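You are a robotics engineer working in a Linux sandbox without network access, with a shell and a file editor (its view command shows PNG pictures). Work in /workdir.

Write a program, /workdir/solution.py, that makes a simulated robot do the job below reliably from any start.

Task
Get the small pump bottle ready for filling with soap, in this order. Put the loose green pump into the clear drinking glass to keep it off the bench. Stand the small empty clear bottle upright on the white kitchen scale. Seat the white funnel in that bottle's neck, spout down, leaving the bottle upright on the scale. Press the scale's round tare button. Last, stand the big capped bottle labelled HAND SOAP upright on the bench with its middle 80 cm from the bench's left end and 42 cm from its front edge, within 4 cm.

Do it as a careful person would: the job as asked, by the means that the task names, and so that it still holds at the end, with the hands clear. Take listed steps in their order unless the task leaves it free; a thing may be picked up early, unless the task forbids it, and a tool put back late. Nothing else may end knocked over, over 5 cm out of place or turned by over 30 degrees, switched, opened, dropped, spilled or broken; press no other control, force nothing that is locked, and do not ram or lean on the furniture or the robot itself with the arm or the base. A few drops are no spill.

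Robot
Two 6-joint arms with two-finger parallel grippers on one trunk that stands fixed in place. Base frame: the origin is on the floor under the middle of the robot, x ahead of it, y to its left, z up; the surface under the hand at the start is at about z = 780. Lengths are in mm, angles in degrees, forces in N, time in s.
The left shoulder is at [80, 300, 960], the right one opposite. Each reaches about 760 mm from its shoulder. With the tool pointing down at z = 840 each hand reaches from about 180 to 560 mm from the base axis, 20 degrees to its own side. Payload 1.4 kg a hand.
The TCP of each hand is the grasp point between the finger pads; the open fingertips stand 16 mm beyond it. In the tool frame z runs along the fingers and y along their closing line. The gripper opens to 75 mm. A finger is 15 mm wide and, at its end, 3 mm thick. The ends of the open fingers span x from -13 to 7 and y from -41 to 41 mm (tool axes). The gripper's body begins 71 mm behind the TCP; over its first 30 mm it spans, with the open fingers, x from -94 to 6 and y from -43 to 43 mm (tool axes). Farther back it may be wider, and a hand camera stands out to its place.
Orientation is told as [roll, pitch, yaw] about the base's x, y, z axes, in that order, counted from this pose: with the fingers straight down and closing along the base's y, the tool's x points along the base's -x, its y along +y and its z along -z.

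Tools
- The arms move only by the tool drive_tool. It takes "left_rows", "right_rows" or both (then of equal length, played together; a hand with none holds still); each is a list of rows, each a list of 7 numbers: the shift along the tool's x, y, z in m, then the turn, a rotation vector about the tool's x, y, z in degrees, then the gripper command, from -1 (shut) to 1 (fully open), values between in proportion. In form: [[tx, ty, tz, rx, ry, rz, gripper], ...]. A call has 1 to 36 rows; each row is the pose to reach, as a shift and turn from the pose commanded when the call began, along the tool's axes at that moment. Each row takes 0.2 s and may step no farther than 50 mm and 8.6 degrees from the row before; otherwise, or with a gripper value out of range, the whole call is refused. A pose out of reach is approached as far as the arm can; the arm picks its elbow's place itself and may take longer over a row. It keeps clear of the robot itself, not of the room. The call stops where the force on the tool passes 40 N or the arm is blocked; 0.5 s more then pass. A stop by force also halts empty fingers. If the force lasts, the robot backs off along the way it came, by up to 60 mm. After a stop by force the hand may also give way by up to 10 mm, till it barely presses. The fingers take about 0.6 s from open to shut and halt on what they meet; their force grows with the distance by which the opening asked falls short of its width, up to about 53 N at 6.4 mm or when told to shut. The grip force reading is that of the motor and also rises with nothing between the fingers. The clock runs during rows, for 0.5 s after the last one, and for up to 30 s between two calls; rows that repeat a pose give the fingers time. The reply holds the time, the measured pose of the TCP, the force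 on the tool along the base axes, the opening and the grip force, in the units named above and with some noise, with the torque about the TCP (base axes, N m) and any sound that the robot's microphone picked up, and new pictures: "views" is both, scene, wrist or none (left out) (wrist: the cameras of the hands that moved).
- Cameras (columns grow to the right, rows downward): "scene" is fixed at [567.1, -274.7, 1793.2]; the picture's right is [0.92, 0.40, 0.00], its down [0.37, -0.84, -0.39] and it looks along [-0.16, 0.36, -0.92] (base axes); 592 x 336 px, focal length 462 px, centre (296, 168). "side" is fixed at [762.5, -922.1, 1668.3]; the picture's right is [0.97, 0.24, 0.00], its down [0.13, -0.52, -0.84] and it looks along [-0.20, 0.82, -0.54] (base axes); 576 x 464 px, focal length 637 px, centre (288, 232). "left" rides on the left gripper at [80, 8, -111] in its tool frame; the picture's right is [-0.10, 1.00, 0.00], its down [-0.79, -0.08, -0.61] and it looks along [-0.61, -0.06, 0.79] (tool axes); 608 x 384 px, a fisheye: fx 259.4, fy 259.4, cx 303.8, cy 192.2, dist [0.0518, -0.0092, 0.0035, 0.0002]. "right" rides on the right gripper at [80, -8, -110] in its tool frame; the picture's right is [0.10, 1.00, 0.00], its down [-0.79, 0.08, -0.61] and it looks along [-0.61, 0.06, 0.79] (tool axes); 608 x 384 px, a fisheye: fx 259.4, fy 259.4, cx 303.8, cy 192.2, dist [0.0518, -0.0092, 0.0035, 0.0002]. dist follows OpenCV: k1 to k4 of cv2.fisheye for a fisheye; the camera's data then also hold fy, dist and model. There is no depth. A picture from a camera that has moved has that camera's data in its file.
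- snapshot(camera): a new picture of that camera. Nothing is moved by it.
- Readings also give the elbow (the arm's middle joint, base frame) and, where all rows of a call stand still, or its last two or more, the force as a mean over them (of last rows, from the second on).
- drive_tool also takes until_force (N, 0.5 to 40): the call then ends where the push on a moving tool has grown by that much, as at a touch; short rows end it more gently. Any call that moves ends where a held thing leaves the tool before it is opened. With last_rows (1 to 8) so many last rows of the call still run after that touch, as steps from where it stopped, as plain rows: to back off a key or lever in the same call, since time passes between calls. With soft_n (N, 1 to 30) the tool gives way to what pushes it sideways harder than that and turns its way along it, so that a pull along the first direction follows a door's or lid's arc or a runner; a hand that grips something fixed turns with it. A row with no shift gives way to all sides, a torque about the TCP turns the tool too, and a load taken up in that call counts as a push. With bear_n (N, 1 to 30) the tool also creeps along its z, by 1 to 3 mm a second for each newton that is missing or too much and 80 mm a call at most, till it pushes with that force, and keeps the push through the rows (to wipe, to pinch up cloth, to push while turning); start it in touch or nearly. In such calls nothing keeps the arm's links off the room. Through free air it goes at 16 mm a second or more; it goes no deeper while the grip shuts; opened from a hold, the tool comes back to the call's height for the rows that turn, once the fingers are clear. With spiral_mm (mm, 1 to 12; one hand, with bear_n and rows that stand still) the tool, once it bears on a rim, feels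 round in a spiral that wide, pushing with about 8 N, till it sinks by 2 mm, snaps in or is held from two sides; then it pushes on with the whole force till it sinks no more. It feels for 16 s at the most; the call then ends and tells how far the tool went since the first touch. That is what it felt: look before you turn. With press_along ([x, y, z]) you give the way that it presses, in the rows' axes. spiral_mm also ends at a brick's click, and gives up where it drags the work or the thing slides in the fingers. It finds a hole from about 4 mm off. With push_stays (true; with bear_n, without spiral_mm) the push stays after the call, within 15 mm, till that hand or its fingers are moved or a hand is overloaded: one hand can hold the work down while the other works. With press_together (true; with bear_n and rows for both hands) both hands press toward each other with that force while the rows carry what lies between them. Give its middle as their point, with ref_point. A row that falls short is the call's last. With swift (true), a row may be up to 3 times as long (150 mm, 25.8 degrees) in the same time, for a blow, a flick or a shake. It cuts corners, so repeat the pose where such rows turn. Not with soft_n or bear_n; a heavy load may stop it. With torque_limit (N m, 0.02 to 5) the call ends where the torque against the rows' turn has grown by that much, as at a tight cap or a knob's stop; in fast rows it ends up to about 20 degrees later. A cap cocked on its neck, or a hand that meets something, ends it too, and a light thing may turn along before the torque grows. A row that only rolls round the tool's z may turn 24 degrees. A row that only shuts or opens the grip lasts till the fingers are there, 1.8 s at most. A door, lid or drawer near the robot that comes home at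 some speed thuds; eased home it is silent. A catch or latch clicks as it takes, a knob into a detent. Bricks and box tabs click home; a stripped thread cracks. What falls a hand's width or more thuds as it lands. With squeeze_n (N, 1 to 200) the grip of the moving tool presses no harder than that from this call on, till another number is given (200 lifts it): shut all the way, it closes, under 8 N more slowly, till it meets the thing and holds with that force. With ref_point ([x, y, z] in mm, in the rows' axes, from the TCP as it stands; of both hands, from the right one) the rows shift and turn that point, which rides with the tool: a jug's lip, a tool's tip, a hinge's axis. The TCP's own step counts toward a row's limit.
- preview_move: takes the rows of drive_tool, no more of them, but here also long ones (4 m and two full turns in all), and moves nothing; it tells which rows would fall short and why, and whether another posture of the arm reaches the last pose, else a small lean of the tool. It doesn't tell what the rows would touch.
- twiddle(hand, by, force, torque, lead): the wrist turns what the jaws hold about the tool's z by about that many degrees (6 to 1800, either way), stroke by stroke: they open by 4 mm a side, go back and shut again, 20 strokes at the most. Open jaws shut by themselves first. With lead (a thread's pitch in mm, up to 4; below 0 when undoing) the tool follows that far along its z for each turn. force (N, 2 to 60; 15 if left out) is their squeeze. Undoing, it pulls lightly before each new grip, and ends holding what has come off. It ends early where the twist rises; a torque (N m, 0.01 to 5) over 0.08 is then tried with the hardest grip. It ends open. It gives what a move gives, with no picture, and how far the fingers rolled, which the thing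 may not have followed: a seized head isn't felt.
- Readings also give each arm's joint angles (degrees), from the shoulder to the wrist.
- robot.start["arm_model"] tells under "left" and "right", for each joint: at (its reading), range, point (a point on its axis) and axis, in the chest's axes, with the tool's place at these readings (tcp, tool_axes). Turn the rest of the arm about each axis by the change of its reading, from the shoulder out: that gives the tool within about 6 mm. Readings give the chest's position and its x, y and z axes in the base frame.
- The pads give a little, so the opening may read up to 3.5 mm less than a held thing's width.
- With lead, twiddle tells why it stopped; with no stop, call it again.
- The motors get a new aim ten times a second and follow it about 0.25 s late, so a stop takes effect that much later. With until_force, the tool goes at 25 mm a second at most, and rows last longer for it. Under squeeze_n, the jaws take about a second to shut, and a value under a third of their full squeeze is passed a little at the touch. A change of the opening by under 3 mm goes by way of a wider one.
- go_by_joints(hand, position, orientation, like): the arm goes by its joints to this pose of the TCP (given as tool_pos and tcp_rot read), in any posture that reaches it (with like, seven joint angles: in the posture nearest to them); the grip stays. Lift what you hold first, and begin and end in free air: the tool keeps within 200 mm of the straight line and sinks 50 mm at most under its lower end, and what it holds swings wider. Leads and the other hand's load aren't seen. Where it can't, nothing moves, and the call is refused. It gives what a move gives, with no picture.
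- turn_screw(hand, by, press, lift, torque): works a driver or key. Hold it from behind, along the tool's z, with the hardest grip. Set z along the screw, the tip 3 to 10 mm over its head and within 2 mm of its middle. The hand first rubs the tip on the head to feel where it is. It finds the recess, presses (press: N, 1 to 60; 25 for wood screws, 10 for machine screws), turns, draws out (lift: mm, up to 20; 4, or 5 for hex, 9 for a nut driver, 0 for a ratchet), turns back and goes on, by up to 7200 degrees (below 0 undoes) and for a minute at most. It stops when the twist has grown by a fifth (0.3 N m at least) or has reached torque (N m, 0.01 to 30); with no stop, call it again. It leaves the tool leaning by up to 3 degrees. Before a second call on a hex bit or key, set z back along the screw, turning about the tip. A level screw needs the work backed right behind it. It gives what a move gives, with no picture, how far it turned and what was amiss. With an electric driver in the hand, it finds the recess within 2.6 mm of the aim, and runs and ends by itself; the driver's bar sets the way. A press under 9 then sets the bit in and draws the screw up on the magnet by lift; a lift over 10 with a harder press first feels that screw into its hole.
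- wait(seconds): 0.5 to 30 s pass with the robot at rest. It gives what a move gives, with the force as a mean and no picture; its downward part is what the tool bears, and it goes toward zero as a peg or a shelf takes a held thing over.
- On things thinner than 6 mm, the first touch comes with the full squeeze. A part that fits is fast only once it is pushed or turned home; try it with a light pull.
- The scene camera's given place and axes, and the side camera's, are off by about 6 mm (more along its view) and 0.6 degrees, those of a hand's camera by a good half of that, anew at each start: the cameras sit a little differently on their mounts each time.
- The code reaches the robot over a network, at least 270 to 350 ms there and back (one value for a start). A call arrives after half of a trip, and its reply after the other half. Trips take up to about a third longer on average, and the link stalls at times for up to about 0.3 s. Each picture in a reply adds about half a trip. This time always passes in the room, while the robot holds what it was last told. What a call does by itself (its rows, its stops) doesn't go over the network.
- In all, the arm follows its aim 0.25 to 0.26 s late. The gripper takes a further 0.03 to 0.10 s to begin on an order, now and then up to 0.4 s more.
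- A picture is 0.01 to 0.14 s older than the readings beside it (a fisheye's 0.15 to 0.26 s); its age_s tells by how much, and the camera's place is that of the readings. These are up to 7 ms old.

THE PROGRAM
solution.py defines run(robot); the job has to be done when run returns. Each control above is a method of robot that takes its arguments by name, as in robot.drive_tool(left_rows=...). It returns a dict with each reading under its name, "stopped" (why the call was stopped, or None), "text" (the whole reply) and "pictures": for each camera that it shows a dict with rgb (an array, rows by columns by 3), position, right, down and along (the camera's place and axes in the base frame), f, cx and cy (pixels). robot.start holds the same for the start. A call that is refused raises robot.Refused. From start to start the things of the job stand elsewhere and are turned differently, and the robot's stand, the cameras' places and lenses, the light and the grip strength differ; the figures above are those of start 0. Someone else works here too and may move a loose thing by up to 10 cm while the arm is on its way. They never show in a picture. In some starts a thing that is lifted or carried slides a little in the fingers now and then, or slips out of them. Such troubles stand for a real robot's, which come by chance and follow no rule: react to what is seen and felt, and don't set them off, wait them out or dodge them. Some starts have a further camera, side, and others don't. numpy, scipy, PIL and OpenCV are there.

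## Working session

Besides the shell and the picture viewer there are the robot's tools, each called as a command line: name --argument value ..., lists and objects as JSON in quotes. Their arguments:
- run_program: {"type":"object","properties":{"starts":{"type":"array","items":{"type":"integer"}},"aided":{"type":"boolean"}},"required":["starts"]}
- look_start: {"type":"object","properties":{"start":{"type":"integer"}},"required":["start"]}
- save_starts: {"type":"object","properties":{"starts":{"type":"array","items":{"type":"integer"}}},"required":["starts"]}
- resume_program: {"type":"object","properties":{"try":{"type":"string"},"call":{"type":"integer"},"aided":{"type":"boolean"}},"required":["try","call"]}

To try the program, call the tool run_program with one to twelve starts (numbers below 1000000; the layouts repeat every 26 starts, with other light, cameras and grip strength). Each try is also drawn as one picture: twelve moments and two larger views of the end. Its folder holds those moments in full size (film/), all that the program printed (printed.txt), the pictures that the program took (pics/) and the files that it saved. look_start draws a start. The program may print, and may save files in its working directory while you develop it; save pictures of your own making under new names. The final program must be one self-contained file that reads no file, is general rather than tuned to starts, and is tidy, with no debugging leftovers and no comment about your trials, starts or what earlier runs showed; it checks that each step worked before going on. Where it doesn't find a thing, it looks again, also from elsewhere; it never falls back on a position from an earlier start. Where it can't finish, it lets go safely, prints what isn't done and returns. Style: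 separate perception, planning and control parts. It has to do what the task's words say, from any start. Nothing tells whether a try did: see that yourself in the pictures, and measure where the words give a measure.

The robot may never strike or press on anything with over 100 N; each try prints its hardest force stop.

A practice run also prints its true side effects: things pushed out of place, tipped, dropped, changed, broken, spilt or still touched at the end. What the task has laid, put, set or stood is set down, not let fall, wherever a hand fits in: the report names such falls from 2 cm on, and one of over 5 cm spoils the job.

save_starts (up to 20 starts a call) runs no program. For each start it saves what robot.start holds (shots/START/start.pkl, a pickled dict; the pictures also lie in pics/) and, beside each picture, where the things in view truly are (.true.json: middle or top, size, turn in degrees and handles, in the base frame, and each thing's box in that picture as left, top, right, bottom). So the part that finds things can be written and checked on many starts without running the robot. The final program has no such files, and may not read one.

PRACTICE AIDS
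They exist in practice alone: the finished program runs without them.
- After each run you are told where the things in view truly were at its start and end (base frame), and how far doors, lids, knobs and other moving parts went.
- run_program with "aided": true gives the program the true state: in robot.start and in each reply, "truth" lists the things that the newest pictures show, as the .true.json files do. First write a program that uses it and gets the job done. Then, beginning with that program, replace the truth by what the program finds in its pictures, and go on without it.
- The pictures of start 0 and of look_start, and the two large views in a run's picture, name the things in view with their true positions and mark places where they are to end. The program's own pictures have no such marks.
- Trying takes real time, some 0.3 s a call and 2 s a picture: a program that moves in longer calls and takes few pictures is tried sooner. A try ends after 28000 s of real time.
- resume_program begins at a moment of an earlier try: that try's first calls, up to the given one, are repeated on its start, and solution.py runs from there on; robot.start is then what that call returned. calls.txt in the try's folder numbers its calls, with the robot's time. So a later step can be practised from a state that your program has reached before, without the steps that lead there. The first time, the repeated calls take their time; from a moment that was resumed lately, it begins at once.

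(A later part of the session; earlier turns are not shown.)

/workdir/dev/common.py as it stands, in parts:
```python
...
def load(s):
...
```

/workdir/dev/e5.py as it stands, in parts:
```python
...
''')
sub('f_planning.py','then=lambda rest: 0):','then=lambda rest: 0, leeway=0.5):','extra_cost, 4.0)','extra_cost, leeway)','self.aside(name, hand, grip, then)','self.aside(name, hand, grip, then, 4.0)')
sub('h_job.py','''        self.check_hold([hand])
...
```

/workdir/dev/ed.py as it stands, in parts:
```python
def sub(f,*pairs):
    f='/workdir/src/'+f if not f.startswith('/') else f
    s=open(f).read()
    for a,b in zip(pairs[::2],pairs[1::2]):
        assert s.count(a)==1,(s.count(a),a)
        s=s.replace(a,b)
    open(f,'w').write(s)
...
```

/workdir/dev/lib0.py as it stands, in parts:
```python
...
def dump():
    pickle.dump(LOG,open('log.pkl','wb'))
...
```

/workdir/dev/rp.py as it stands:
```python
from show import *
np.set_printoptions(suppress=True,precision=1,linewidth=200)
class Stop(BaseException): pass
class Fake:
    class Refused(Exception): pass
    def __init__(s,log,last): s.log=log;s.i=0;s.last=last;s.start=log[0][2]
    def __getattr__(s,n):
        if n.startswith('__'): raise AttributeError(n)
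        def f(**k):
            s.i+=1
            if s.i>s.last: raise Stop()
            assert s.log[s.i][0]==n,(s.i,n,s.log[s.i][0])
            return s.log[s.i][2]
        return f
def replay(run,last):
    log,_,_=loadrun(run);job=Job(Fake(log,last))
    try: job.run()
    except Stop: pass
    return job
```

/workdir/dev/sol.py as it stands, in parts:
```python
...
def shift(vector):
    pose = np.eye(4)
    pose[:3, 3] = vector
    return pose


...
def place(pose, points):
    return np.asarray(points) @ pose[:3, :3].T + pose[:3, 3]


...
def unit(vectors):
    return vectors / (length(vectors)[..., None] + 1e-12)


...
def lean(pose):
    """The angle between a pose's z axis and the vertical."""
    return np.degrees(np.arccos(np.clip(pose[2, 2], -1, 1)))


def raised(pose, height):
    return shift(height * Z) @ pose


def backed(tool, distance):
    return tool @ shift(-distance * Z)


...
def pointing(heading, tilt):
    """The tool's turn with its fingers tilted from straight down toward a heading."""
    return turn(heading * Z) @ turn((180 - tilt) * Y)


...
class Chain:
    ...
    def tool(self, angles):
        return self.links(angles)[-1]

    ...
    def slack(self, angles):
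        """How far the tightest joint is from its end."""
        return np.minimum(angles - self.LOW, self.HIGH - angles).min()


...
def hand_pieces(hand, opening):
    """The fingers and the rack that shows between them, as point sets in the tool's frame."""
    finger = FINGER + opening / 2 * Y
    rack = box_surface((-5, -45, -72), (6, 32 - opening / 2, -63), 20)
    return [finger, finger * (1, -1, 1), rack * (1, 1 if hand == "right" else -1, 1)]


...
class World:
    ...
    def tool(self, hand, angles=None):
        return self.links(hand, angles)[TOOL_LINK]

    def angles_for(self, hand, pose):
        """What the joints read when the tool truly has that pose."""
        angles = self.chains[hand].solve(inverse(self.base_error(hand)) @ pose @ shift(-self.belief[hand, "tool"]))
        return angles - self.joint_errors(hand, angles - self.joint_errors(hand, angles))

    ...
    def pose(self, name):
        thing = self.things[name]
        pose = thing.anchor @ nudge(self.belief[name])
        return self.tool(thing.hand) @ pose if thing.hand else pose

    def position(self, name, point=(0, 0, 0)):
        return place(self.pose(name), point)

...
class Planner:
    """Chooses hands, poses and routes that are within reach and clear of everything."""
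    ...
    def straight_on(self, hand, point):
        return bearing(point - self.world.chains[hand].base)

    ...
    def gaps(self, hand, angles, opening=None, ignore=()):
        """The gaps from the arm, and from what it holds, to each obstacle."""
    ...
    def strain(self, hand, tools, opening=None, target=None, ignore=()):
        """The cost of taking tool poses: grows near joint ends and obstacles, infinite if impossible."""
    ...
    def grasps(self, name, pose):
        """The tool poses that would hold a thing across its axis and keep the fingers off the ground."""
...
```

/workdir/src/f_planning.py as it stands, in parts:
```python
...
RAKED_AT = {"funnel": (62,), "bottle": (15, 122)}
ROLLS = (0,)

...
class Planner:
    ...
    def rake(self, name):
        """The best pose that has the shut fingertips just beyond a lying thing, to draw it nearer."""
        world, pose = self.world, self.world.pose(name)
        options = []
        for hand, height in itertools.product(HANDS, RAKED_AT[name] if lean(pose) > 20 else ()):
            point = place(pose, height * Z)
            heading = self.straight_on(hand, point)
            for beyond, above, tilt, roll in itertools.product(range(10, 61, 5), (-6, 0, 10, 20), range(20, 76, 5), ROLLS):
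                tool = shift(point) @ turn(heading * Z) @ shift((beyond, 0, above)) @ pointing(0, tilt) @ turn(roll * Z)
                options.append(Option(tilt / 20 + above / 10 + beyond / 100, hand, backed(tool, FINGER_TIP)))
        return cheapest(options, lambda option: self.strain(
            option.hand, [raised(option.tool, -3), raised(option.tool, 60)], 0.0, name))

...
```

resume_program --try "021_start23" --call 68 --aided true

```text
start 23: the program ran to its end; ended at 205 s after 10 calls; force stops 0; side effects: funnel tipped; picture: runs/023_start23/film.png
truly, at the start (base frame, mm): green pump middle [470.0, 65.0, 794.0], turned 0.0 degrees; tumbler middle [321.0, 157.0, 826.0], turned 142.0 degrees; clear bottle middle [597.0, 179.0, 844.0], turned -117.0 degrees; kitchen scale pan top [548.0, 330.0, 798.0], turned -90.0 degrees; small funnel middle [647.0, -41.0, 816.0], turned -50.0 degrees; kitchen scale tare button middle [444.0, 275.0, 799.0], slid to -0.0 (shut 0.0, open 2.0); soap refill bottle middle [765.0, 186.0, 868.0], turned -6.0 degrees; bench top [780.0, 50.0, 780.0], turned -90.0 degrees; kitchen scale middle [530.0, 330.0, 789.0], turned -90.0 degrees; mug middle [620.0, -290.0, 827.0], turned -115.0 degrees; mug middle [600.0, -440.0, 827.0], turned -75.0 degrees; green pump head middle [465.0, -20.0, 792.0], slid to -0.0 (shut 0.0, open 11.0); refill bottle cap middle [765.0, 186.0, 950.0], turned -6.0 degrees; night light middle [612.0, -616.0, 800.0], turned 110.0 degrees; kettle switch middle [753.0, -537.0, 818.0], turned to 0.0 degrees (shut 0.0, open 14.0); teaspoon middle [810.0, -280.0, 787.0], turned -6.0 degrees
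truly, at the end (base frame, mm): green pump middle [319.0, 149.0, 844.0], turned -7.0 degrees; tumbler middle [321.0, 157.0, 826.0], turned 142.0 degrees; clear bottle middle [551.0, 330.0, 862.0], turned -101.0 degrees; kitchen scale pan top [548.0, 330.0, 798.0], turned -90.0 degrees; small funnel middle [704.0, -111.0, 799.0], turned -15.0 degrees; kitchen scale tare button middle [444.0, 275.0, 799.0], slid to -0.0 (shut 0.0, open 2.0); soap refill bottle middle [765.0, 186.0, 868.0], turned -6.0 degrees; bench top [780.0, 50.0, 780.0], turned -90.0 degrees
truly, parts that move: kitchen scale tare button slides from 0 (shut) to 2 (open) mm: -0 at the start, -0 to -0 on the way, -0 at the end; green pump head slides from 0 (shut) to 11 (open) mm: -0 at the start, -0 to -0 on the way, -0 at the end; kettle switch turns from 0 (shut) to 14 (open) degrees: 0 at the start, 0 to 0 on the way, 0 at the end; kettle lid turns from 0 (shut) to 82 (open) degrees: -0 at the start, -0 to -0 on the way, -0 at the end
Trouble: the funnel is not where it was
Trouble: no hand can take the funnel where it is
Trouble: no hand can take the funnel where it is
Trouble: no hand can take the funnel where it is
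Trouble: no hand can take the funnel where it is
Trouble: no hand can take the funnel where it is
Trouble: no hand can take the funnel where it is
Trouble: no hand can take the funnel where it is
Trouble: no hand can take the funnel where it is
Not done: seat the funnel in the bottle
Not done: press the tare button
Not done: stand the soap bottle at its place
79 calls; cpu 33; ['63', '68', '71', '72', '73', '74', '75', '76', '77']
```

```bash
cd /workdir/dev; export OMP_NUM_THREADS=1; cat > t49.py <<'EOF'
from rp import *
if not os.path.exists('w23.pkl'): pickle.dump(replay('021_start23',68).world,open('w23.pkl','wb'))
w=pickle.load(open('w23.pkl','rb'));pl=Planner(w);pose=w.pose('funnel');print(place(pose,69*Z),lean(pose))
G=pl.grasps('funnel',pose);n=0
for o in G:
    if o.hand=='right':
        a=w.angles_for(o.hand,o.tool)
        if w.chains[o.hand].slack(a)>0: print(o.hold.height,round(180-lean(o.tool)),a,pl.strain(o.hand,[o.tool,backed(o.tool,75),raised(o.tool,20)],75,'funnel'),{k[1]:round(v) for k,v in pl.gaps(o.hand,a,75).items() if v<5})
print(len(G))
fingers=np.vstack(hand_pieces('right',75)[:2]);point=place(pose,69*Z)
for tilt in range(25,51,5):
  for extra in range(-60,61,15):
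    for side in (1,-1):
        ahead=pointing(pl.straight_on('right',point)+extra,tilt)[:3,2];closing=side*unit(np.cross(pose[:3,2],ahead));tool=shift(point);tool[:3,:3]=np.c_[np.cross(closing,ahead),closing,ahead];tool=backed(tool@shift(3*X),10)
        a=w.angles_for('right',tool)
        if w.chains['right'].slack(a)>3: print(tilt,extra,side,a,{k[1]:round(v) for k,v in pl.gaps('right',a,75).items() if v<8})
EOF
python t49.py
```

```text
Trouble: the funnel is not where it was
Trouble: no hand can take the funnel where it is
[688.4 -81.  810.3] 66.72172947649037
501
35 -15 -1 [17.6 70.  26.3 48.3  7.7 95.2] {'bench': 2, 'funnel': 6}
35 0 -1 [14.9 70.6 26.4 47.  -2.4 92.8] {'bench': 2, 'funnel': 5}
40 -30 -1 [ 20.9  67.4  32.8  43.2  19.8 100.1] {'bench': -1, 'funnel': 6}
40 -15 1 [ 26.   73.9  21.9  45.1  13.8 -75.6] {'bench': 0, 'funnel': 6}
40 -15 -1 [17.9 63.9 41.7 34.1  8.8 97.9] {'bench': -1, 'funnel': 6}
40 0 1 [ 23.2  67.6  33.9  37.5   2.6 -78.4] {'bench': -1, 'funnel': 6}
40 0 -1 [14.8 64.8 41.3 32.8 -2.7 95.1] {'bench': -1, 'funnel': 5}
40 15 1 [ 20.1  66.6  34.6  38.5  -9.  -81.6] {'bench': -1, 'funnel': 5}
40 15 -1 [ 11.9  69.8  32.   39.2 -14.   91.8] {'bench': 0, 'funnel': 6}
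40 30 1 [ 17.2  70.9  24.3  48.2 -19.9 -85.5] {'bench': 0, 'funnel': 5}
45 -45 -1 [ 24.5  72.4  23.5  50.6  32.9 105.6] {'bench': -3, 'funnel': 6}
45 -30 -1 [ 21.7  63.   45.1  30.6  22.3 103.5] {'bench': -3, 'funnel': 6}
45 -15 1 [ 26.4  68.9  35.1  32.2  15.5 -73.3] {'bench': -3, 'funnel': 6}
45 -15 -1 [ 18.3  60.7  52.1  22.   10.  100.6] {'bench': -3, 'funnel': 6}
45 0 1 [ 23.3  63.7  44.7  25.5   2.9 -76.5] {'bench': -3, 'funnel': 6}
45 0 -1 [14.7 61.8 51.3 20.9 -3.1 97.4] {'bench': -3, 'funnel': 5}
45 15 1 [ 19.8  62.5  45.7  26.5 -10.1 -80. ] {'bench': -3, 'funnel': 5}
45 15 -1 [ 11.5  66.2  43.   26.9 -15.7  93.8] {'bench': -2, 'funnel': 6}
45 30 1 [ 16.5  65.5  37.9  35.2 -22.4 -84. ] {'bench': -2, 'clutter': -13, 'funnel': 5}
45 30 -1 [  8.9  76.6  21.9  42.9 -27.1  89.4] {'bench': -1, 'funnel': 6}
50 -45 -1 [ 25.5  67.5  37.1  37.8  36.7 110.5] {'bench': -5, 'funnel': 6}
50 -30 1 [ 29.5  77.5  20.9  38.3  29.6 -67.3] {'bench': -5, 'funnel': 5}
50 -30 -1 [ 22.4  60.8  54.   19.3  24.8 106.8] {'bench': -5, 'funnel': 6}
50 -15 1 [ 26.7  66.2  43.9  21.1  17.1 -71.3] {'bench': -5, 'funnel': 6}
50 -15 -1 [ 18.6  59.   59.9  10.8  11.1 103.1] {'bench': -5, 'funnel': 6}
50 0 1 [ 23.3  61.4  52.9  14.6   3.2 -74.8] {'bench': -5, 'funnel': 6}
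50 0 -1 [14.7 60.3 58.8  9.8 -3.4 99.6] {'bench': -5, 'funnel': 5}
50 15 1 [ 19.5  60.2  54.1  15.5 -11.1 -78.3] {'bench': -5, 'funnel': 5}
50 15 -1 [ 11.1  64.4  50.9  15.9 -17.3  95.8] {'bench': -4, 'funnel': 6}
50 30 1 [ 15.9  62.5  47.4  24.  -24.8 -82.5] {'bench': -4, 'clutter': -26, 'funnel': 5}
50 30 -1 [  8.3  73.   33.1  30.6 -29.9  91.3] {'bench': -4, 'clutter': 2, 'funnel': 6}
50 45 1 [ 12.8  71.2  27.2  43.7 -36.7 -88.2] {'bench': -2, 'clutter': -36, 'funnel': 5}
```

```bash
cd /workdir/dev; export OMP_NUM_THREADS=1; cat > e.py <<'EOF'
from ed import *
sub('f_planning.py','ROLLS = (0,)','ROLLS = (0, 90, -90)','(-6, 0, 10, 20), range','(-6, -3, 0, 5, 10, 15, 20, 25, 30), range','tilt / 20 + above / 10 + beyond / 100','tilt / 20 + above / 5')
EOF
python e.py; python build.py hook.py;cat > t49.py <<'EOF'
from rp import *
w=pickle.load(open('w23.pkl','rb'));pl=Planner(w)
for h in (12,66):
    RAKED_AT['funnel']=(h,)
    t=time.time();p=pl.rake('funnel');print(p.cost,p.hand,180-lean(p.tool),w.angles_for(p.hand,p.tool),place(p.tool,16*Z),w.position('funnel',h*Z),time.time()-t)
EOF
python t49.py
```

```text
2.501109738210727 right 50.0 [10.2 72.9 35.7 20.3 -3.4 86.3] [ 742.  -119.6  787.8] [ 713.  -127.2  787.8] 1.2669713497161865
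6.932105685028418 right 54.999999999999986 [14.4 70.9 34.2 18.8 -3.6 86.7] [741.7 -65.6 829.2] [689.7 -83.5 809.2] 6.16540002822876
```

```bash
cd /workdir; wc -l src/*; cat dev/hook.py; cat dev/build.py; cat dev/ed.py
```

```text
   119 src/a_geometry.py
   101 src/b_robot.py
   253 src/c_shapes.py
   499 src/d_perception.py
   120 src/e_finder.py
   375 src/f_planning.py
   149 src/g_control.py
   489 src/h_job.py
  2105 total
# ---- dev hook
import pickle as _pk, traceback as _tb, time as _time, zlib as _z
_RESUME=("021_start23",68)
class _Rec:
    def __init__(s,robot):
        s.old=_pk.load(open('/workdir/runs/%s/log.pkl'%_RESUME[0],'rb'))[0][:_RESUME[1]+1] if robot.start['time_s']>1 else [('start',{},robot.start)]
        s.r=robot;s.Refused=robot.Refused;s.start=s.old[0][2];s.log=s.old[:1];s.out=[];s.truth={};s.looks=[];s.moves=[];s.take(robot.start)
    def take(s,r):
        for t in r.get('truth') or []:
            o=s.truth.get(t['name']);s.truth[t['name']]=t
            if o and t['name'] in ('kitchen scale','tumbler','clear bottle','small funnel','soap refill bottle','green pump') and length(np.subtract(t['centre'],o['centre']))>2.5: s.say('      true',t['name'],o['centre'],'->',t['centre'])
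    def say(s,*a): s.out.append('%3d '%(len(s.log)-1)+' '.join(str(x) for x in a))
    def __getattr__(s,n):
        def f(**k):
            assert len(s.log)>=len(s.old) or s.old[len(s.log)][0]==n
            r=getattr(s.r,n)(**k) if len(s.log)>=len(s.old) else s.old[len(s.log)][2];s.log.append((n,k,r));s.take(r)
            extra=[l for l in r['text'].split('\n') if not l.startswith(('left_','right_','chest','time_s','truth')) and 'joints allow' not in l and 'stop' not in l[:5] and n!='snapshot']
            if extra or r['stopped']: s.say('TEXT',r['stopped'],extra)
            return r
        return f
def _trace(rec):
    np.set_printoptions(suppress=True,precision=1,linewidth=220)
    def wrap(cls,name,before=None,after=None):
        if not hasattr(cls,name): return
        old=getattr(cls,name);old=getattr(old,'old',old)
        def new(self,*a,**k):
            b=before(self,*a,**k) if before else None
            r=old(self,*a,**k)
            if after: after(self,b,r,*a,**k)
            return r
        new.old=old;setattr(cls,name,new)
    rec.depth=0
    def tb(self,*a): rec.depth+=1
    def ta(self,b,r,pic,name,*a):
        rec.depth-=1
        if r[0]>.25: rec.say('    try',name,'%.2f'%r[0],place(r[1],SHAPES[name].middle()).round(),round(lean(r[1])),round(bearing(r[1][:3,2])))
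    wrap(Tracker,'try_out',tb,ta)
    def ob(self,pic,*a,**k): return self.world.tool(pic.camera)[:3,3] if pic.camera in HANDS else 0
    def oa(self,b,r,pic,*a,**k):
        if rec.depth: return
        w=self.world;h=w.held(pic.camera) if pic.camera in HANDS else None
        rec.say('  look',pic.camera,ob(self,pic)-b,' '.join(f'{n[:3]}{v:.2f}' for n,v in r.items()),*(('grip',as_six(w.grip(h))) if h else ()))
        rec.looks.append((len(rec.log)-1,pic.camera,w.camera(pic),{n:w.pose(n) for n in w.things},r,np.packbits(pic.open),{h:w.tool(h) for h in HANDS}))
    wrap(Tracker,'observe',ob,oa)
    def fa(self,b,r,*legs):
        path=legs[-1].path
        w=self.world;h=self.hand;t=w.tool(h)
        rec.say('  move',h,'t',self.reply['time_s'],t[:3,3],'err',t[:3,3]-w.tool(h,path[-1])[:3,3],'F',w.force[h],'w',w.opening[h])
        rec.moves.append((h,b,path[-1],self.chain.solve(self.commanded),w.angles[h],self.load,w.held(h)))
    wrap(Arm,'follow',lambda self,*a,**k:self.world.angles[self.hand],fa)
    wrap(Arm,'grip',None,lambda self,b,r,*a,**k:rec.say('  grip',a,'w',self.world.opening[self.hand],self.reply[self.hand+'_grasp_force']))
    wrap(Finder,'best',None,lambda self,b,r,name,*a:rec.say('  find',name,self.picture.camera,*[f'{s:.2f}{p[:2,3].round()}' for s,p in r[:4]]))
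    for n in ('grasp','press'): wrap(Planner,n,None,lambda self,b,r,*a,n=n,**k:rec.say('plan',n,*a[:1],r and (r.hand,float(round(r.cost,1)),'tilt',round(180-lean(r.tool)))))
    for C in (Scout,Handler):
      for n,f in list(vars(C).items()):
        if callable(f) and n not in('picture','expect','__init__','convincing','has_slipped','check_hold','guesses','take_overview','sources'):
            wrap(C,n,lambda self,*a,n=n,**k:rec.say(n.upper(),*[x for x in a if isinstance(x,str)]))
    wrap(Trouble,'__init__',lambda self,*a:rec.say('TROUBLE',*a))
_run=run
def run(robot):
    rec=_Rec(robot);_trace(rec);t=_time.process_time()
    try: _run(rec)
    except Exception: rec.say(_tb.format_exc());print(_tb.format_exc()[-400:])
    finally:
        open('trace.txt','w').write('\n'.join(rec.out)+'\n')
        open('log.pkl','wb').write(_pk.dumps((rec.log,rec.looks,rec.moves)))
        print(len(rec.log),'calls; cpu %.0f;'%(_time.process_time()-t),[l.split()[0] for l in rec.out if 'TROUBLE' in l][:9])
import glob,sys
def source(extra=()):
    return '\n\n'.join(open(f).read() for f in sorted(glob.glob('/workdir/src/*.py'))+list(extra))
if __name__=='__main__':
    open('/workdir/dev/sol.py','w').write(source())
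    if len(sys.argv)>1:
        open('/workdir/solution.py','w').write(source([] if sys.argv[1]=='final' else ['/workdir/dev/'+f for f in sys.argv[1:]]))
def sub(f,*pairs):
    f='/workdir/src/'+f if not f.startswith('/') else f
    s=open(f).read()
    for a,b in zip(pairs[::2],pairs[1::2]):
        assert s.count(a)==1,(s.count(a),a)
        s=s.replace(a,b)
    open(f,'w').write(s)
def between(f,a,b,new):
    f='/workdir/src/'+f if not f.startswith('/') else f
    s=open(f).read();assert s.count(a)==1,(s.count(a),a);i=s.index(a);j=s.index(b,i+1) if b else len(s)
    open(f,'w').write(s[:i]+new+s[j:])
```

```bash
cd /workdir; cat src/h_job.py
```

```text
# ======================================================================================
# The job
# ======================================================================================


class Scout:
    """Takes pictures, from wherever it needs to, and keeps the world up to date with them."""

    SURE, LOST = 0.58, 0.28

    def __init__(self, robot, world, planner, pilot):
        self.robot, self.world, self.planner, self.pilot = robot, world, planner, pilot
        self.tracker = Tracker(world)
        self.fixed_cameras = [camera for camera in ("scene", "side") if camera in robot.start["pictures"]]
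        self.overview, self.usual_support, self.last_seen_in, self.lost = None, {}, {}, {}

    def picture(self, camera):
        return self.tracker.prepare(camera, self.robot.snapshot(camera=camera)["pictures"][camera])

    def view(self, point, distance, swing=0.0, hands=HANDS):
        """A picture of a point from a hand's camera, or None if no hand can get one."""
        plan = self.planner.view(point, distance, swing, hands)
        if plan:
            self.pilot.go(plan.hand, plan.tool)
        return plan and self.picture(plan.hand)

    def second_camera(self, hand, point):
        """A camera that watches a point where a hand works: the other hand's, if it can get there."""
        plan = self.planner.view(point, 280, 0, [OTHER[hand]], best_tilt=50)
        if plan:
            self.pilot.go(plan.hand, plan.tool)
        return plan.hand if plan else "scene"

    @staticmethod
    def convincing(name):
        """The support in a hand's picture from which a thing counts as found."""
        return 0.42 if name == "bottle" else 0.52

    # ---- the first look round

    def clear_view(self):
        """Takes both hands straight up from where they start, and out of the way."""
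        for hand in HANDS:
            self.tracker.prepare(hand, self.robot.start["pictures"][hand])
        for hand in HANDS:
            path = self.planner.line(hand, raised(self.world.tool(hand), 150))
            self.pilot.arms[hand].follow(Leg(path + list(spaced(path[-1], self.planner.parked(hand), 4)), 40))

    def survey(self):
        """Finds the bench and the things, and learns how the arms and cameras truly stand."""
        world = self.world
        self.pilot.park(*HANDS)
        world.things.clear()
        self.overview = self.picture("scene")
        self.find_front()
        finder, ahead = Finder(world, self.overview), world.position("front", 280 * X)
        for name, looks in LOOKS.items():
            for _, pose in finder.find(name, looks[:1], ahead, 600)[:1]:
                world.rest(name, pose, 30)
                finder.rule_out([name])
        self.take_overview()
        supports = [self.align(hand) for hand in HANDS[::-1]]
        self.find_end()
        for name in LOOKS:
            if max(support.get(name, 0) for support in supports) < self.convincing(name):
                self.locate(name, world.pose(name) if name in world.things else shift(ahead), 600)
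        self.review()

    def find_front(self):
        """Finds the bench's front edge."""
        ahead = np.array([300.0, 0.0, BENCH_HEIGHT])
        pictures = itertools.chain([self.overview], map(self.picture, self.fixed_cameras[1:]),
                                   (self.view(ahead, 400, 0, [hand]) for hand in HANDS))
        for picture in filter(None, pictures):
            for score, pose in Finder(self.world, picture).find_front()[:1]:
                if score > 0.3:
                    self.world.rest("front", pose, 30)
                    self.tracker.observe(picture, ["front"], near=True)
                    return
        raise Trouble("the bench's front edge was not found")

    def find_end(self):
        """Finds the bench's left end by looking along its front edge."""
        world = self.world
        abreast = place(inverse(world.pose("front")), world.chains["left"].base)[1]
        pictures = (self.view(world.position("front", (100, abreast + further, 0)), 450, 0, ["left"])
                    for further in (350, 550, 150, 750))
        for picture in filter(None, itertools.chain(pictures, [self.overview])):
            self.tracker.observe(picture)
            for score, pose in Finder(world, picture).find_end()[:1]:
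                if score > 0.5:
                    world.rest("end", pose, 30)
                    self.tracker.observe(picture, ["end"], near=True)
                    return
        raise Trouble("the bench's left end was not found")

    def align(self, hand):
        """Learns how an arm truly stands from what its camera sees of the known things."""
        world = self.world
        middle = np.mean([world.position(name) for name in ("scale", "scale", "pump", "front") if name in world.things], axis=0)
        for distance, swing in ((400, 0), (450, 30), (350, -30), (500, 0)):
            if picture := self.view(middle, distance, swing, [hand]):
                before = copy.deepcopy(world.belief)
                support = self.tracker.observe(picture)
                if sum(value for value in support.values() if value > 0.5) > 1.8:
                    return support
                world.belief = before
        raise Trouble(f"the {hand} hand's camera does not show the things")

    # ---- keeping track

    def lose(self, name):
        """Notes that a thing is no longer where it was known to be."""
        if name in self.world.things:
            self.lost[name] = self.world.pose(name)
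            del self.world.things[name]

    def take_overview(self):
        """Notes how well each thing shows in the overview, and what else stands on the bench."""
        self.usual_support = self.tracker.observe(self.overview, near=True)
        self.last_seen_in.update({name: self.overview for name, support in self.usual_support.items() if support > 0.35})
        finder = Finder(self.world, self.overview)
        finder.rule_out(self.world.things)
        finder.map_clutter()

    def review(self):
        """Looks over the bench with the arms out of the way, and finds again what has moved."""
        self.pilot.park(*HANDS)
        self.overview = self.picture("scene")
        support = self.tracker.observe(self.overview)
        for name in LOOKS:
            if support.get(name, 1) < 0.7 * self.usual_support.get(name, 0.6):
                self.lose(name)
        self.take_overview()
        for name in LOOKS:
            if name in self.lost:
                self.locate(name, self.lost[name], 300)
                del self.lost[name]
                self.take_overview()

    def sources(self, near):
        """Pictures to seek a thing in, each taken only once the earlier ones have not helped."""
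        yield self.overview
        for camera in self.fixed_cameras[1:]:
            self.pilot.park(*HANDS)
            yield self.picture(camera)
        for offset, swing in ((0 * X, 0), (130 * Y, 40), (-130 * Y, -40), (130 * X, 0), (-130 * X, 0)):
            if picture := self.view(near + offset, 350, swing):
                self.tracker.observe(picture)
                yield picture

    def guesses(self, name, picture, looks, near, within):
        """The poses, with their scores, that a picture suggests for a thing; a lying one also end for end."""
        earlier = self.last_seen_in.get(name) if picture is self.overview else None
        finder = Finder(self.world, self.tracker.unexplained(picture, name), earlier)
        finder.rule_out(set(self.world.things) - {"scale", name})
        found = finder.find(name, looks, near, within)[:5]
        for score, pose in found[:3]:
            if lean(pose) > 20:
                middle = place(pose, SHAPES[name].middle())
                found.append((0.9 * score, shift(middle) @ turn(180 * Z) @ shift(-middle) @ pose))
        return found

    def locate(self, name, last, within):
        """Finds a thing afresh: each guess from one picture is checked in another, from close by."""
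        world, middle = self.world, SHAPES[name].middle()
        near, viewed = world.grounded(place(last, middle)), []
        world.things.pop(name, None)
        for source in self.sources(near):
            guesses = self.guesses(name, source, LOOKS[name], near, within)
            guesses.insert(1, (0.1, last))
            for _, pose in guesses[:4]:
                point = place(pose, middle)
                repeats = sum(length(point - other) < 40 for other in viewed)
                viewed.append(point)
                picture = repeats < 3 and self.view(point, 280, (0, 45, -45)[repeats])
                if picture and self.choose(name, picture, guesses + [(0.1, seat) for seat in self.planner.seats(name)], point):
                    return
        raise Trouble(f"the {name} was not found")

    def choose(self, name, picture, guesses, point):
        """Takes the guess around a point that a hand's picture bears out best, if that is convincing."""
        self.tracker.observe(picture)
        picture = self.tracker.unexplained(picture, name)
        trials = [(*self.tracker.try_out(picture, name, pose, 6), score) for score, pose in guesses
                  if length(place(pose, SHAPES[name].middle()) - point) < 120]
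        support, pose, _ = max(trials, key=lambda trial: trial[0] + 0.3 * trial[2])
        if support > self.convincing(name):
            self.world.rest(name, pose, 6)
            self.tracker.observe(picture, [name], near=True)
        return name in self.world.things

    def expect(self, cameras, *names):
        """Takes in pictures in which these things should be where they are thought to be."""
        held = self.world.held(cameras[0])
        if held:
            self.world.doubt(held, [1.5, 0.3, 1.5, 1.5, 2, 1.5])
        pictures = [self.picture(camera) for camera in cameras]
        sights = {}
        for picture in pictures:
            for name, support in self.tracker.observe(picture).items():
                if self.tracker.shown[name] > 0.3:
                    sights.setdefault(name, []).append((support, picture))
        if held in sights:
            self.seek_in_hand(held, *zip(*sights[held]))
        for name in filter(sights.get, names):
            support, picture = max(sights[name], key=lambda sight: sight[0])
            if support < self.SURE and self.seek_nearby(name, support, picture) < self.LOST:
                self.lose(name)
                raise Trouble(f"the {name} is not where it was")

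    def seek_in_hand(self, name, supports, pictures):
        """Follows a held thing if it has clearly slid in the fingers."""
        world, support = self.world, np.mean(supports)
        for (slide, swing), order in itertools.product(((5, 5), (10, 12)), itertools.permutations(pictures)):
            before = copy.deepcopy(world.belief)
            world.doubt(name, [slide, 0.5, slide, swing / 2, swing, swing / 2])
            better = np.mean([self.tracker.observe(picture, [name]).get(name, 0) for picture in order + order[:-1]][-len(order):])
            if better > support + 0.1:
                support = better
            else:
                world.belief = before

    def seek_nearby(self, name, support, picture):
        """Follows a resting thing if it clearly shows somewhere close by; tells how well it is seen."""
        world, pose = self.world, self.world.pose(name)
        looks = [look for look in LOOKS[name] if abs(lean(look.rest) - lean(pose)) < 15]
        picture = self.tracker.unexplained(picture, name)
        for _, guess in self.guesses(name, picture, looks, world.middle(name), 100)[:3]:
            better, pose = self.tracker.try_out(picture, name, guess, 6)
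            if better > max(support + 0.2, self.SURE):
                world.rest(name, pose, 10)
                support = self.tracker.observe(picture, [name], near=True).get(name, 0)
        return support


class Handler:
    """Picks things up, sets them down and presses the button, checking each by sight and by feel."""

    SQUEEZE = {"pump": 30, "bottle": 15, "funnel": 12, "soap": 200}
    WEIGHTS = {"pump": 0.15, "bottle": 0.1, "funnel": 0.1, "soap": 4.5}
    LIFT = 24.0

    def __init__(self, world, planner, pilot, scout):
        self.world, self.planner, self.pilot, self.scout = world, planner, pilot, scout

    def bring(self, name):
        """Takes a thing to where it belongs or, if it lies awkwardly, to a better place to take it from."""
        grasp, aside = self.planner.grasp(name), None
        if not grasp:
            grasp, aside = self.planner.relay(name) or (None, None)
        if grasp:
            self.pick(name, grasp)
            self.put_down(name, grasp.hand, aside)
        else:
            self.rake(name)

    def rake(self, name):
        """Draws a lying thing nearer that no hand can take where it is."""
        plan = self.planner.rake(name)
        if not plan:
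            raise Trouble(f"no hand can take the {name} where it is")
        world, hand, middle = self.world, plan.hand, self.world.middle(name)
        self.pilot.arms[hand].opening = 0
        self.pilot.go(hand, raised(plan.tool, 60))
        self.scout.expect([hand], name)
        tool = shift(world.middle(name) - middle) @ plan.tool
        self.pilot.move(hand, tool, within=2.5)
        self.scout.lose(name)
        self.pilot.move(hand, shift(-100 * unit(tool[:3, 2] * (1, 1, 0))) @ tool, 6)
        self.pilot.rise(hand)

    def pick(self, name, grasp):
        world, hand, arm = self.world, grasp.hand, self.pilot.arms[grasp.hand]
        arm.opening = OPENINGS[name]
        distances = [120, HOVER, 35, 0]
        if self.planner.strain(hand, [backed(grasp.tool, distances[0])], arm.opening, name) > 4:
            del distances[0]
        self.pilot.go(hand, backed(grasp.tool, distances[0]))
        for distance in distances[1:] + [0]:
            world.doubt(name, [1, 1, 0, 0, 0, 1])
            self.scout.expect([hand], name)
            tool = backed(self.planner.adjusted(name, grasp), distance)
            if length(place(tool, distance * Z) - grasp.tool[:3, 3]) > 20:
                raise Trouble(f"the {name} has moved")
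            if length((tool - world.tool(hand))[:3, 3] * (1, 1, 0.5)) > 2:
                self.pilot.move(hand, tool, within=np.inf if distance > 50 else 2.5 if distance else 1.5)
        if length((tool - world.tool(hand))[:3, 3]) > 9:
            raise Trouble(f"the fingers did not get to the {name}")
        arm.grip(0, self.SQUEEZE[name])
        if not grasp.hold.widths[0] < world.opening[hand] < grasp.hold.widths[1]:
            arm.grip(OPENINGS[name])
            self.pilot.move(hand, backed(world.tool(hand), HOVER))
            self.scout.lose(name)
            raise Trouble(f"the fingers did not close well on the {name}")
        tool = world.tool(hand)
        off_centre = place(inverse(tool), self.planner.adjusted(name, grasp)[:3, 3])[1]
        world.put(name, shift(-off_centre * tool[:3, 1]) @ world.pose(name), [1, 1, 1, 2, 1, 2], hand)
        self.scout.usual_support.pop(name, None)
        self.check_hold([hand])

    def has_slipped(self, hand):
        return self.world.opening[hand] < 5 or "left the tool" in self.pilot.arms[hand].reply["text"]

    def check_hold(self, cameras, *others):
        """Feels and looks whether the first camera's hand still holds its thing, and how."""
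        if self.has_slipped(cameras[0]):
            raise Trouble(f"the {self.world.held(cameras[0])} is not in the fingers")
        self.scout.expect(cameras, *others)

    def put_down(self, name, hand, aside=None):
        """Lifts the held thing and sets it down where it belongs, or at a rest aside."""
        world, planner, lift = self.world, self.planner, self.LIFT
        heavy = self.WEIGHTS[name] > 1
        for slant_allowed in (4, 5, 6, 7, 8, 10):
            if lift > 0 and not heavy:
                self.pilot.move(hand, raised(world.tool(hand), lift), load=self.WEIGHTS[name])
                self.check_hold([hand])
            self.pilot.park(OTHER[hand])
            plan = aside or planner.release(name, hand, world.grip(name))
            if not plan:
                raise Trouble(f"the {name} cannot be set down as it is held")
            descent = Descent(planner, name, plan.thing, for_good=not aside)
            if (self.heave if heavy else self.lower)(hand, descent, slant_allowed):
                return self.let_go(hand, [] if aside else planner.seats(name))
            lift = descent.top - descent.miss()[2]
        raise Trouble(f"the {name} could not be brought to its place")

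    def heave(self, hand, descent, slant_allowed):
        """Takes a heavy thing to its rest without a halt; tells whether it is seen to be there."""
        height, allowed = descent.stages[-1]
        self.pilot.heave(hand, descent.tool(height), descent.top, self.WEIGHTS[descent.name])
        self.check_hold([hand])
        miss = descent.miss()
        return length(miss[:2]) < allowed and miss[2] < 3 + slant_allowed and descent.slant() < slant_allowed

    def lower(self, hand, descent, slant_allowed):
        """Carries the held thing over its rest and lowers it in stages; tells whether it got there."""
        cameras = [hand]
        if length(descent.miss()[:2]) > descent.stages[0][1] or descent.slant() > slant_allowed:
            self.pilot.go(hand, descent.tool(descent.top))
        if "bottle" in descent.bases:
            cameras.append(self.scout.second_camera(hand, self.world.position(descent.name)))
        self.check_hold(cameras, *descent.bases)
        return descent.slant() < slant_allowed and all(self.reach(cameras, descent, *stage) for stage in descent.stages)

    def reach(self, cameras, descent, height, allowed):
        """Brings the held thing to a height over its rest; tells whether it is seen to be there."""
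        hand, last = cameras[0], height == descent.stages[-1][0]
        for repeat in range(4):
            if last:
                self.pilot.move(hand, descent.tool(height - 3 * repeat), 4, load=0)
            elif repeat or height < descent.top:
                self.pilot.move(hand, descent.tool(height), 6, within=allowed if allowed < 3 else np.inf)
            if repeat or height < descent.top:
                self.check_hold(cameras, *descent.bases)
            miss = descent.miss()
            if length(miss[:2]) < allowed + repeat / 2 and (miss[2] < 7 or not last):
                return True
            if length(miss[:2]) > allowed + (20 if height == descent.top else 6):
                break
        return False

    def let_go(self, hand, seats):
        """Opens the fingers and draws them back; the thing settles into the nearest of the seats, if any."""
        world, name = self.world, self.world.held(hand)
        pose = world.pose(name)
        self.pilot.arms[hand].grip(OPENINGS[name])
        if seats:
            pose = min(seats, key=lambda seat: length(as_six(inverse(pose) @ seat)))
        elif lean(pose) < 20:
            pose[:3, 3] = world.grounded(pose[:3, 3])
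        world.rest(name, pose, 4)
        self.scout.expect([hand])
        self.pilot.move(hand, backed(world.tool(hand), HOVER))
        world.doubt(name, [2, 2, 0, 0, 0, 2])
        self.scout.expect([hand])

    def tare(self):
        """Presses the tare button, a little further at a time, till it clicks."""
        plan = self.planner.press()
        if not plan:
            raise Trouble("no hand can get at the tare button")
        world, hand, arm = self.world, plan.hand, self.pilot.arms[plan.hand]
        button = world.position("scale", BUTTON)
        arm.opening = 0
        self.pilot.go(hand, raised(plan.tool, 50))
        for height in (20, 7):
            self.scout.expect([hand], "scale")
            drift = world.position("scale", BUTTON) - button
            if length(drift) > 20:
                raise Trouble("the scale has moved")
            tool = shift(drift) @ plan.tool
            self.pilot.move(hand, raised(tool, height), within=1.5)
        for depth in range(2, 27, 4):
            self.pilot.move(hand, raised(tool, -depth), 3)
            if clicked := "click" in arm.reply["text"]:
                self.pilot.move(hand, raised(tool, -depth - 7), 3)
                break
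        self.pilot.move(hand, raised(tool, 50))
        if not clicked:
            raise Trouble("the tare button did not click")

    def recover(self, hand):
        """Frees a hand after trouble: what it still holds is set down, and it rises clear."""
        world, arm = self.world, self.pilot.arms[hand]
        if (name := world.held(hand)) and not self.has_slipped(hand):
            with contextlib.suppress(Trouble):
                if aside := self.planner.aside(name, hand, world.grip(name)):
                    self.put_down(name, hand, aside)
        if name := world.held(hand):
            points = place(world.pose(name), SHAPES[name].surface())
            self.scout.lose(name)
            if world.opening[hand] > 3 and "left the tool" not in arm.reply["text"]:
                with contextlib.suppress(Trouble):
                    height = (points - world.grounded(points))[:, 2].min()
                    self.pilot.move(hand, raised(world.tool(hand), -max(0, height)), 5, load=0)
                arm.grip(OPENINGS[name])
            arm.grip(float(np.clip(world.opening[hand], 0, FULL_OPENING)))
        if not self.planner.is_parked(hand):
            arm.load = 0.0
            self.pilot.rise(hand)


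class Job:
    """Takes the steps in their order, each till it is seen to hold."""

    STEPS = {"pump": "put the pump into the glass", "bottle": "stand the clear bottle on the scale",
             "funnel": "seat the funnel in the bottle", "tare": "press the tare button",
             "soap": "stand the soap bottle at its place"}
    ATTEMPTS = 9

    def __init__(self, robot):
        self.world = World(robot.start)
        self.planner = Planner(self.world)
        self.pilot = Pilot(robot, self.world, self.planner)
        self.scout = Scout(robot, self.world, self.planner, self.pilot)
        self.handler = Handler(self.world, self.planner, self.pilot, self.scout)
        self.taken = set()

    def holds(self, step):
        """Whether a step was taken and its result is still there."""
        if step not in self.taken or step == "tare":
            return step in self.taken
        if not {step, BASES.get(step, step)} <= set(self.world.things):
            return False
        pose = self.world.pose(step)
        off = place(pose, -60 * Z * (step == "pump")) - self.planner.goal(step)
        sideways, (low, high), slant = {"pump": (30, (25, 75), 60), "bottle": (45, (-6, 6), 10),
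                                        "funnel": (12, (-12, 12), 22), "soap": (26, (-6, 6), 10)}[step]
        return length(off[:2]) < sideways and low < off[2] < high and lean(pose) < slant

    def undone(self):
        return [step for step in self.STEPS if not self.holds(step)]

    def attempt(self, step):
        self.taken -= {"tare", "soap"} if step != "soap" else {"soap"}
        if step == "tare":
            self.handler.tare()
        else:
            self.handler.bring(step)
        self.taken.add(step)

    def guarded(self, action, *arguments):
        """Does something; after trouble it frees the hands. Tells whether all went well."""
        try:
            action(*arguments)
        except Trouble as trouble:
            print("Trouble:", trouble)
            for hand in HANDS:
                with contextlib.suppress(Trouble):
                    self.handler.recover(hand)
            return False
        return True

    def run(self):
        attempts = dict.fromkeys(self.STEPS, 0)
        informed = self.guarded(self.scout.clear_view) and any(self.guarded(self.scout.survey) for _ in range(2))
        while informed and (steps := self.undone()) and attempts[steps[0]] < self.ATTEMPTS:
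            attempts[steps[0]] += 1
            self.guarded(self.attempt, steps[0])
            informed = any(self.guarded(self.scout.review) for _ in range(2))
        self.guarded(self.pilot.park, *HANDS)
        for step in self.undone():
            print("Not done:", self.STEPS[step])


def run(robot):
    Job(robot).run()
```

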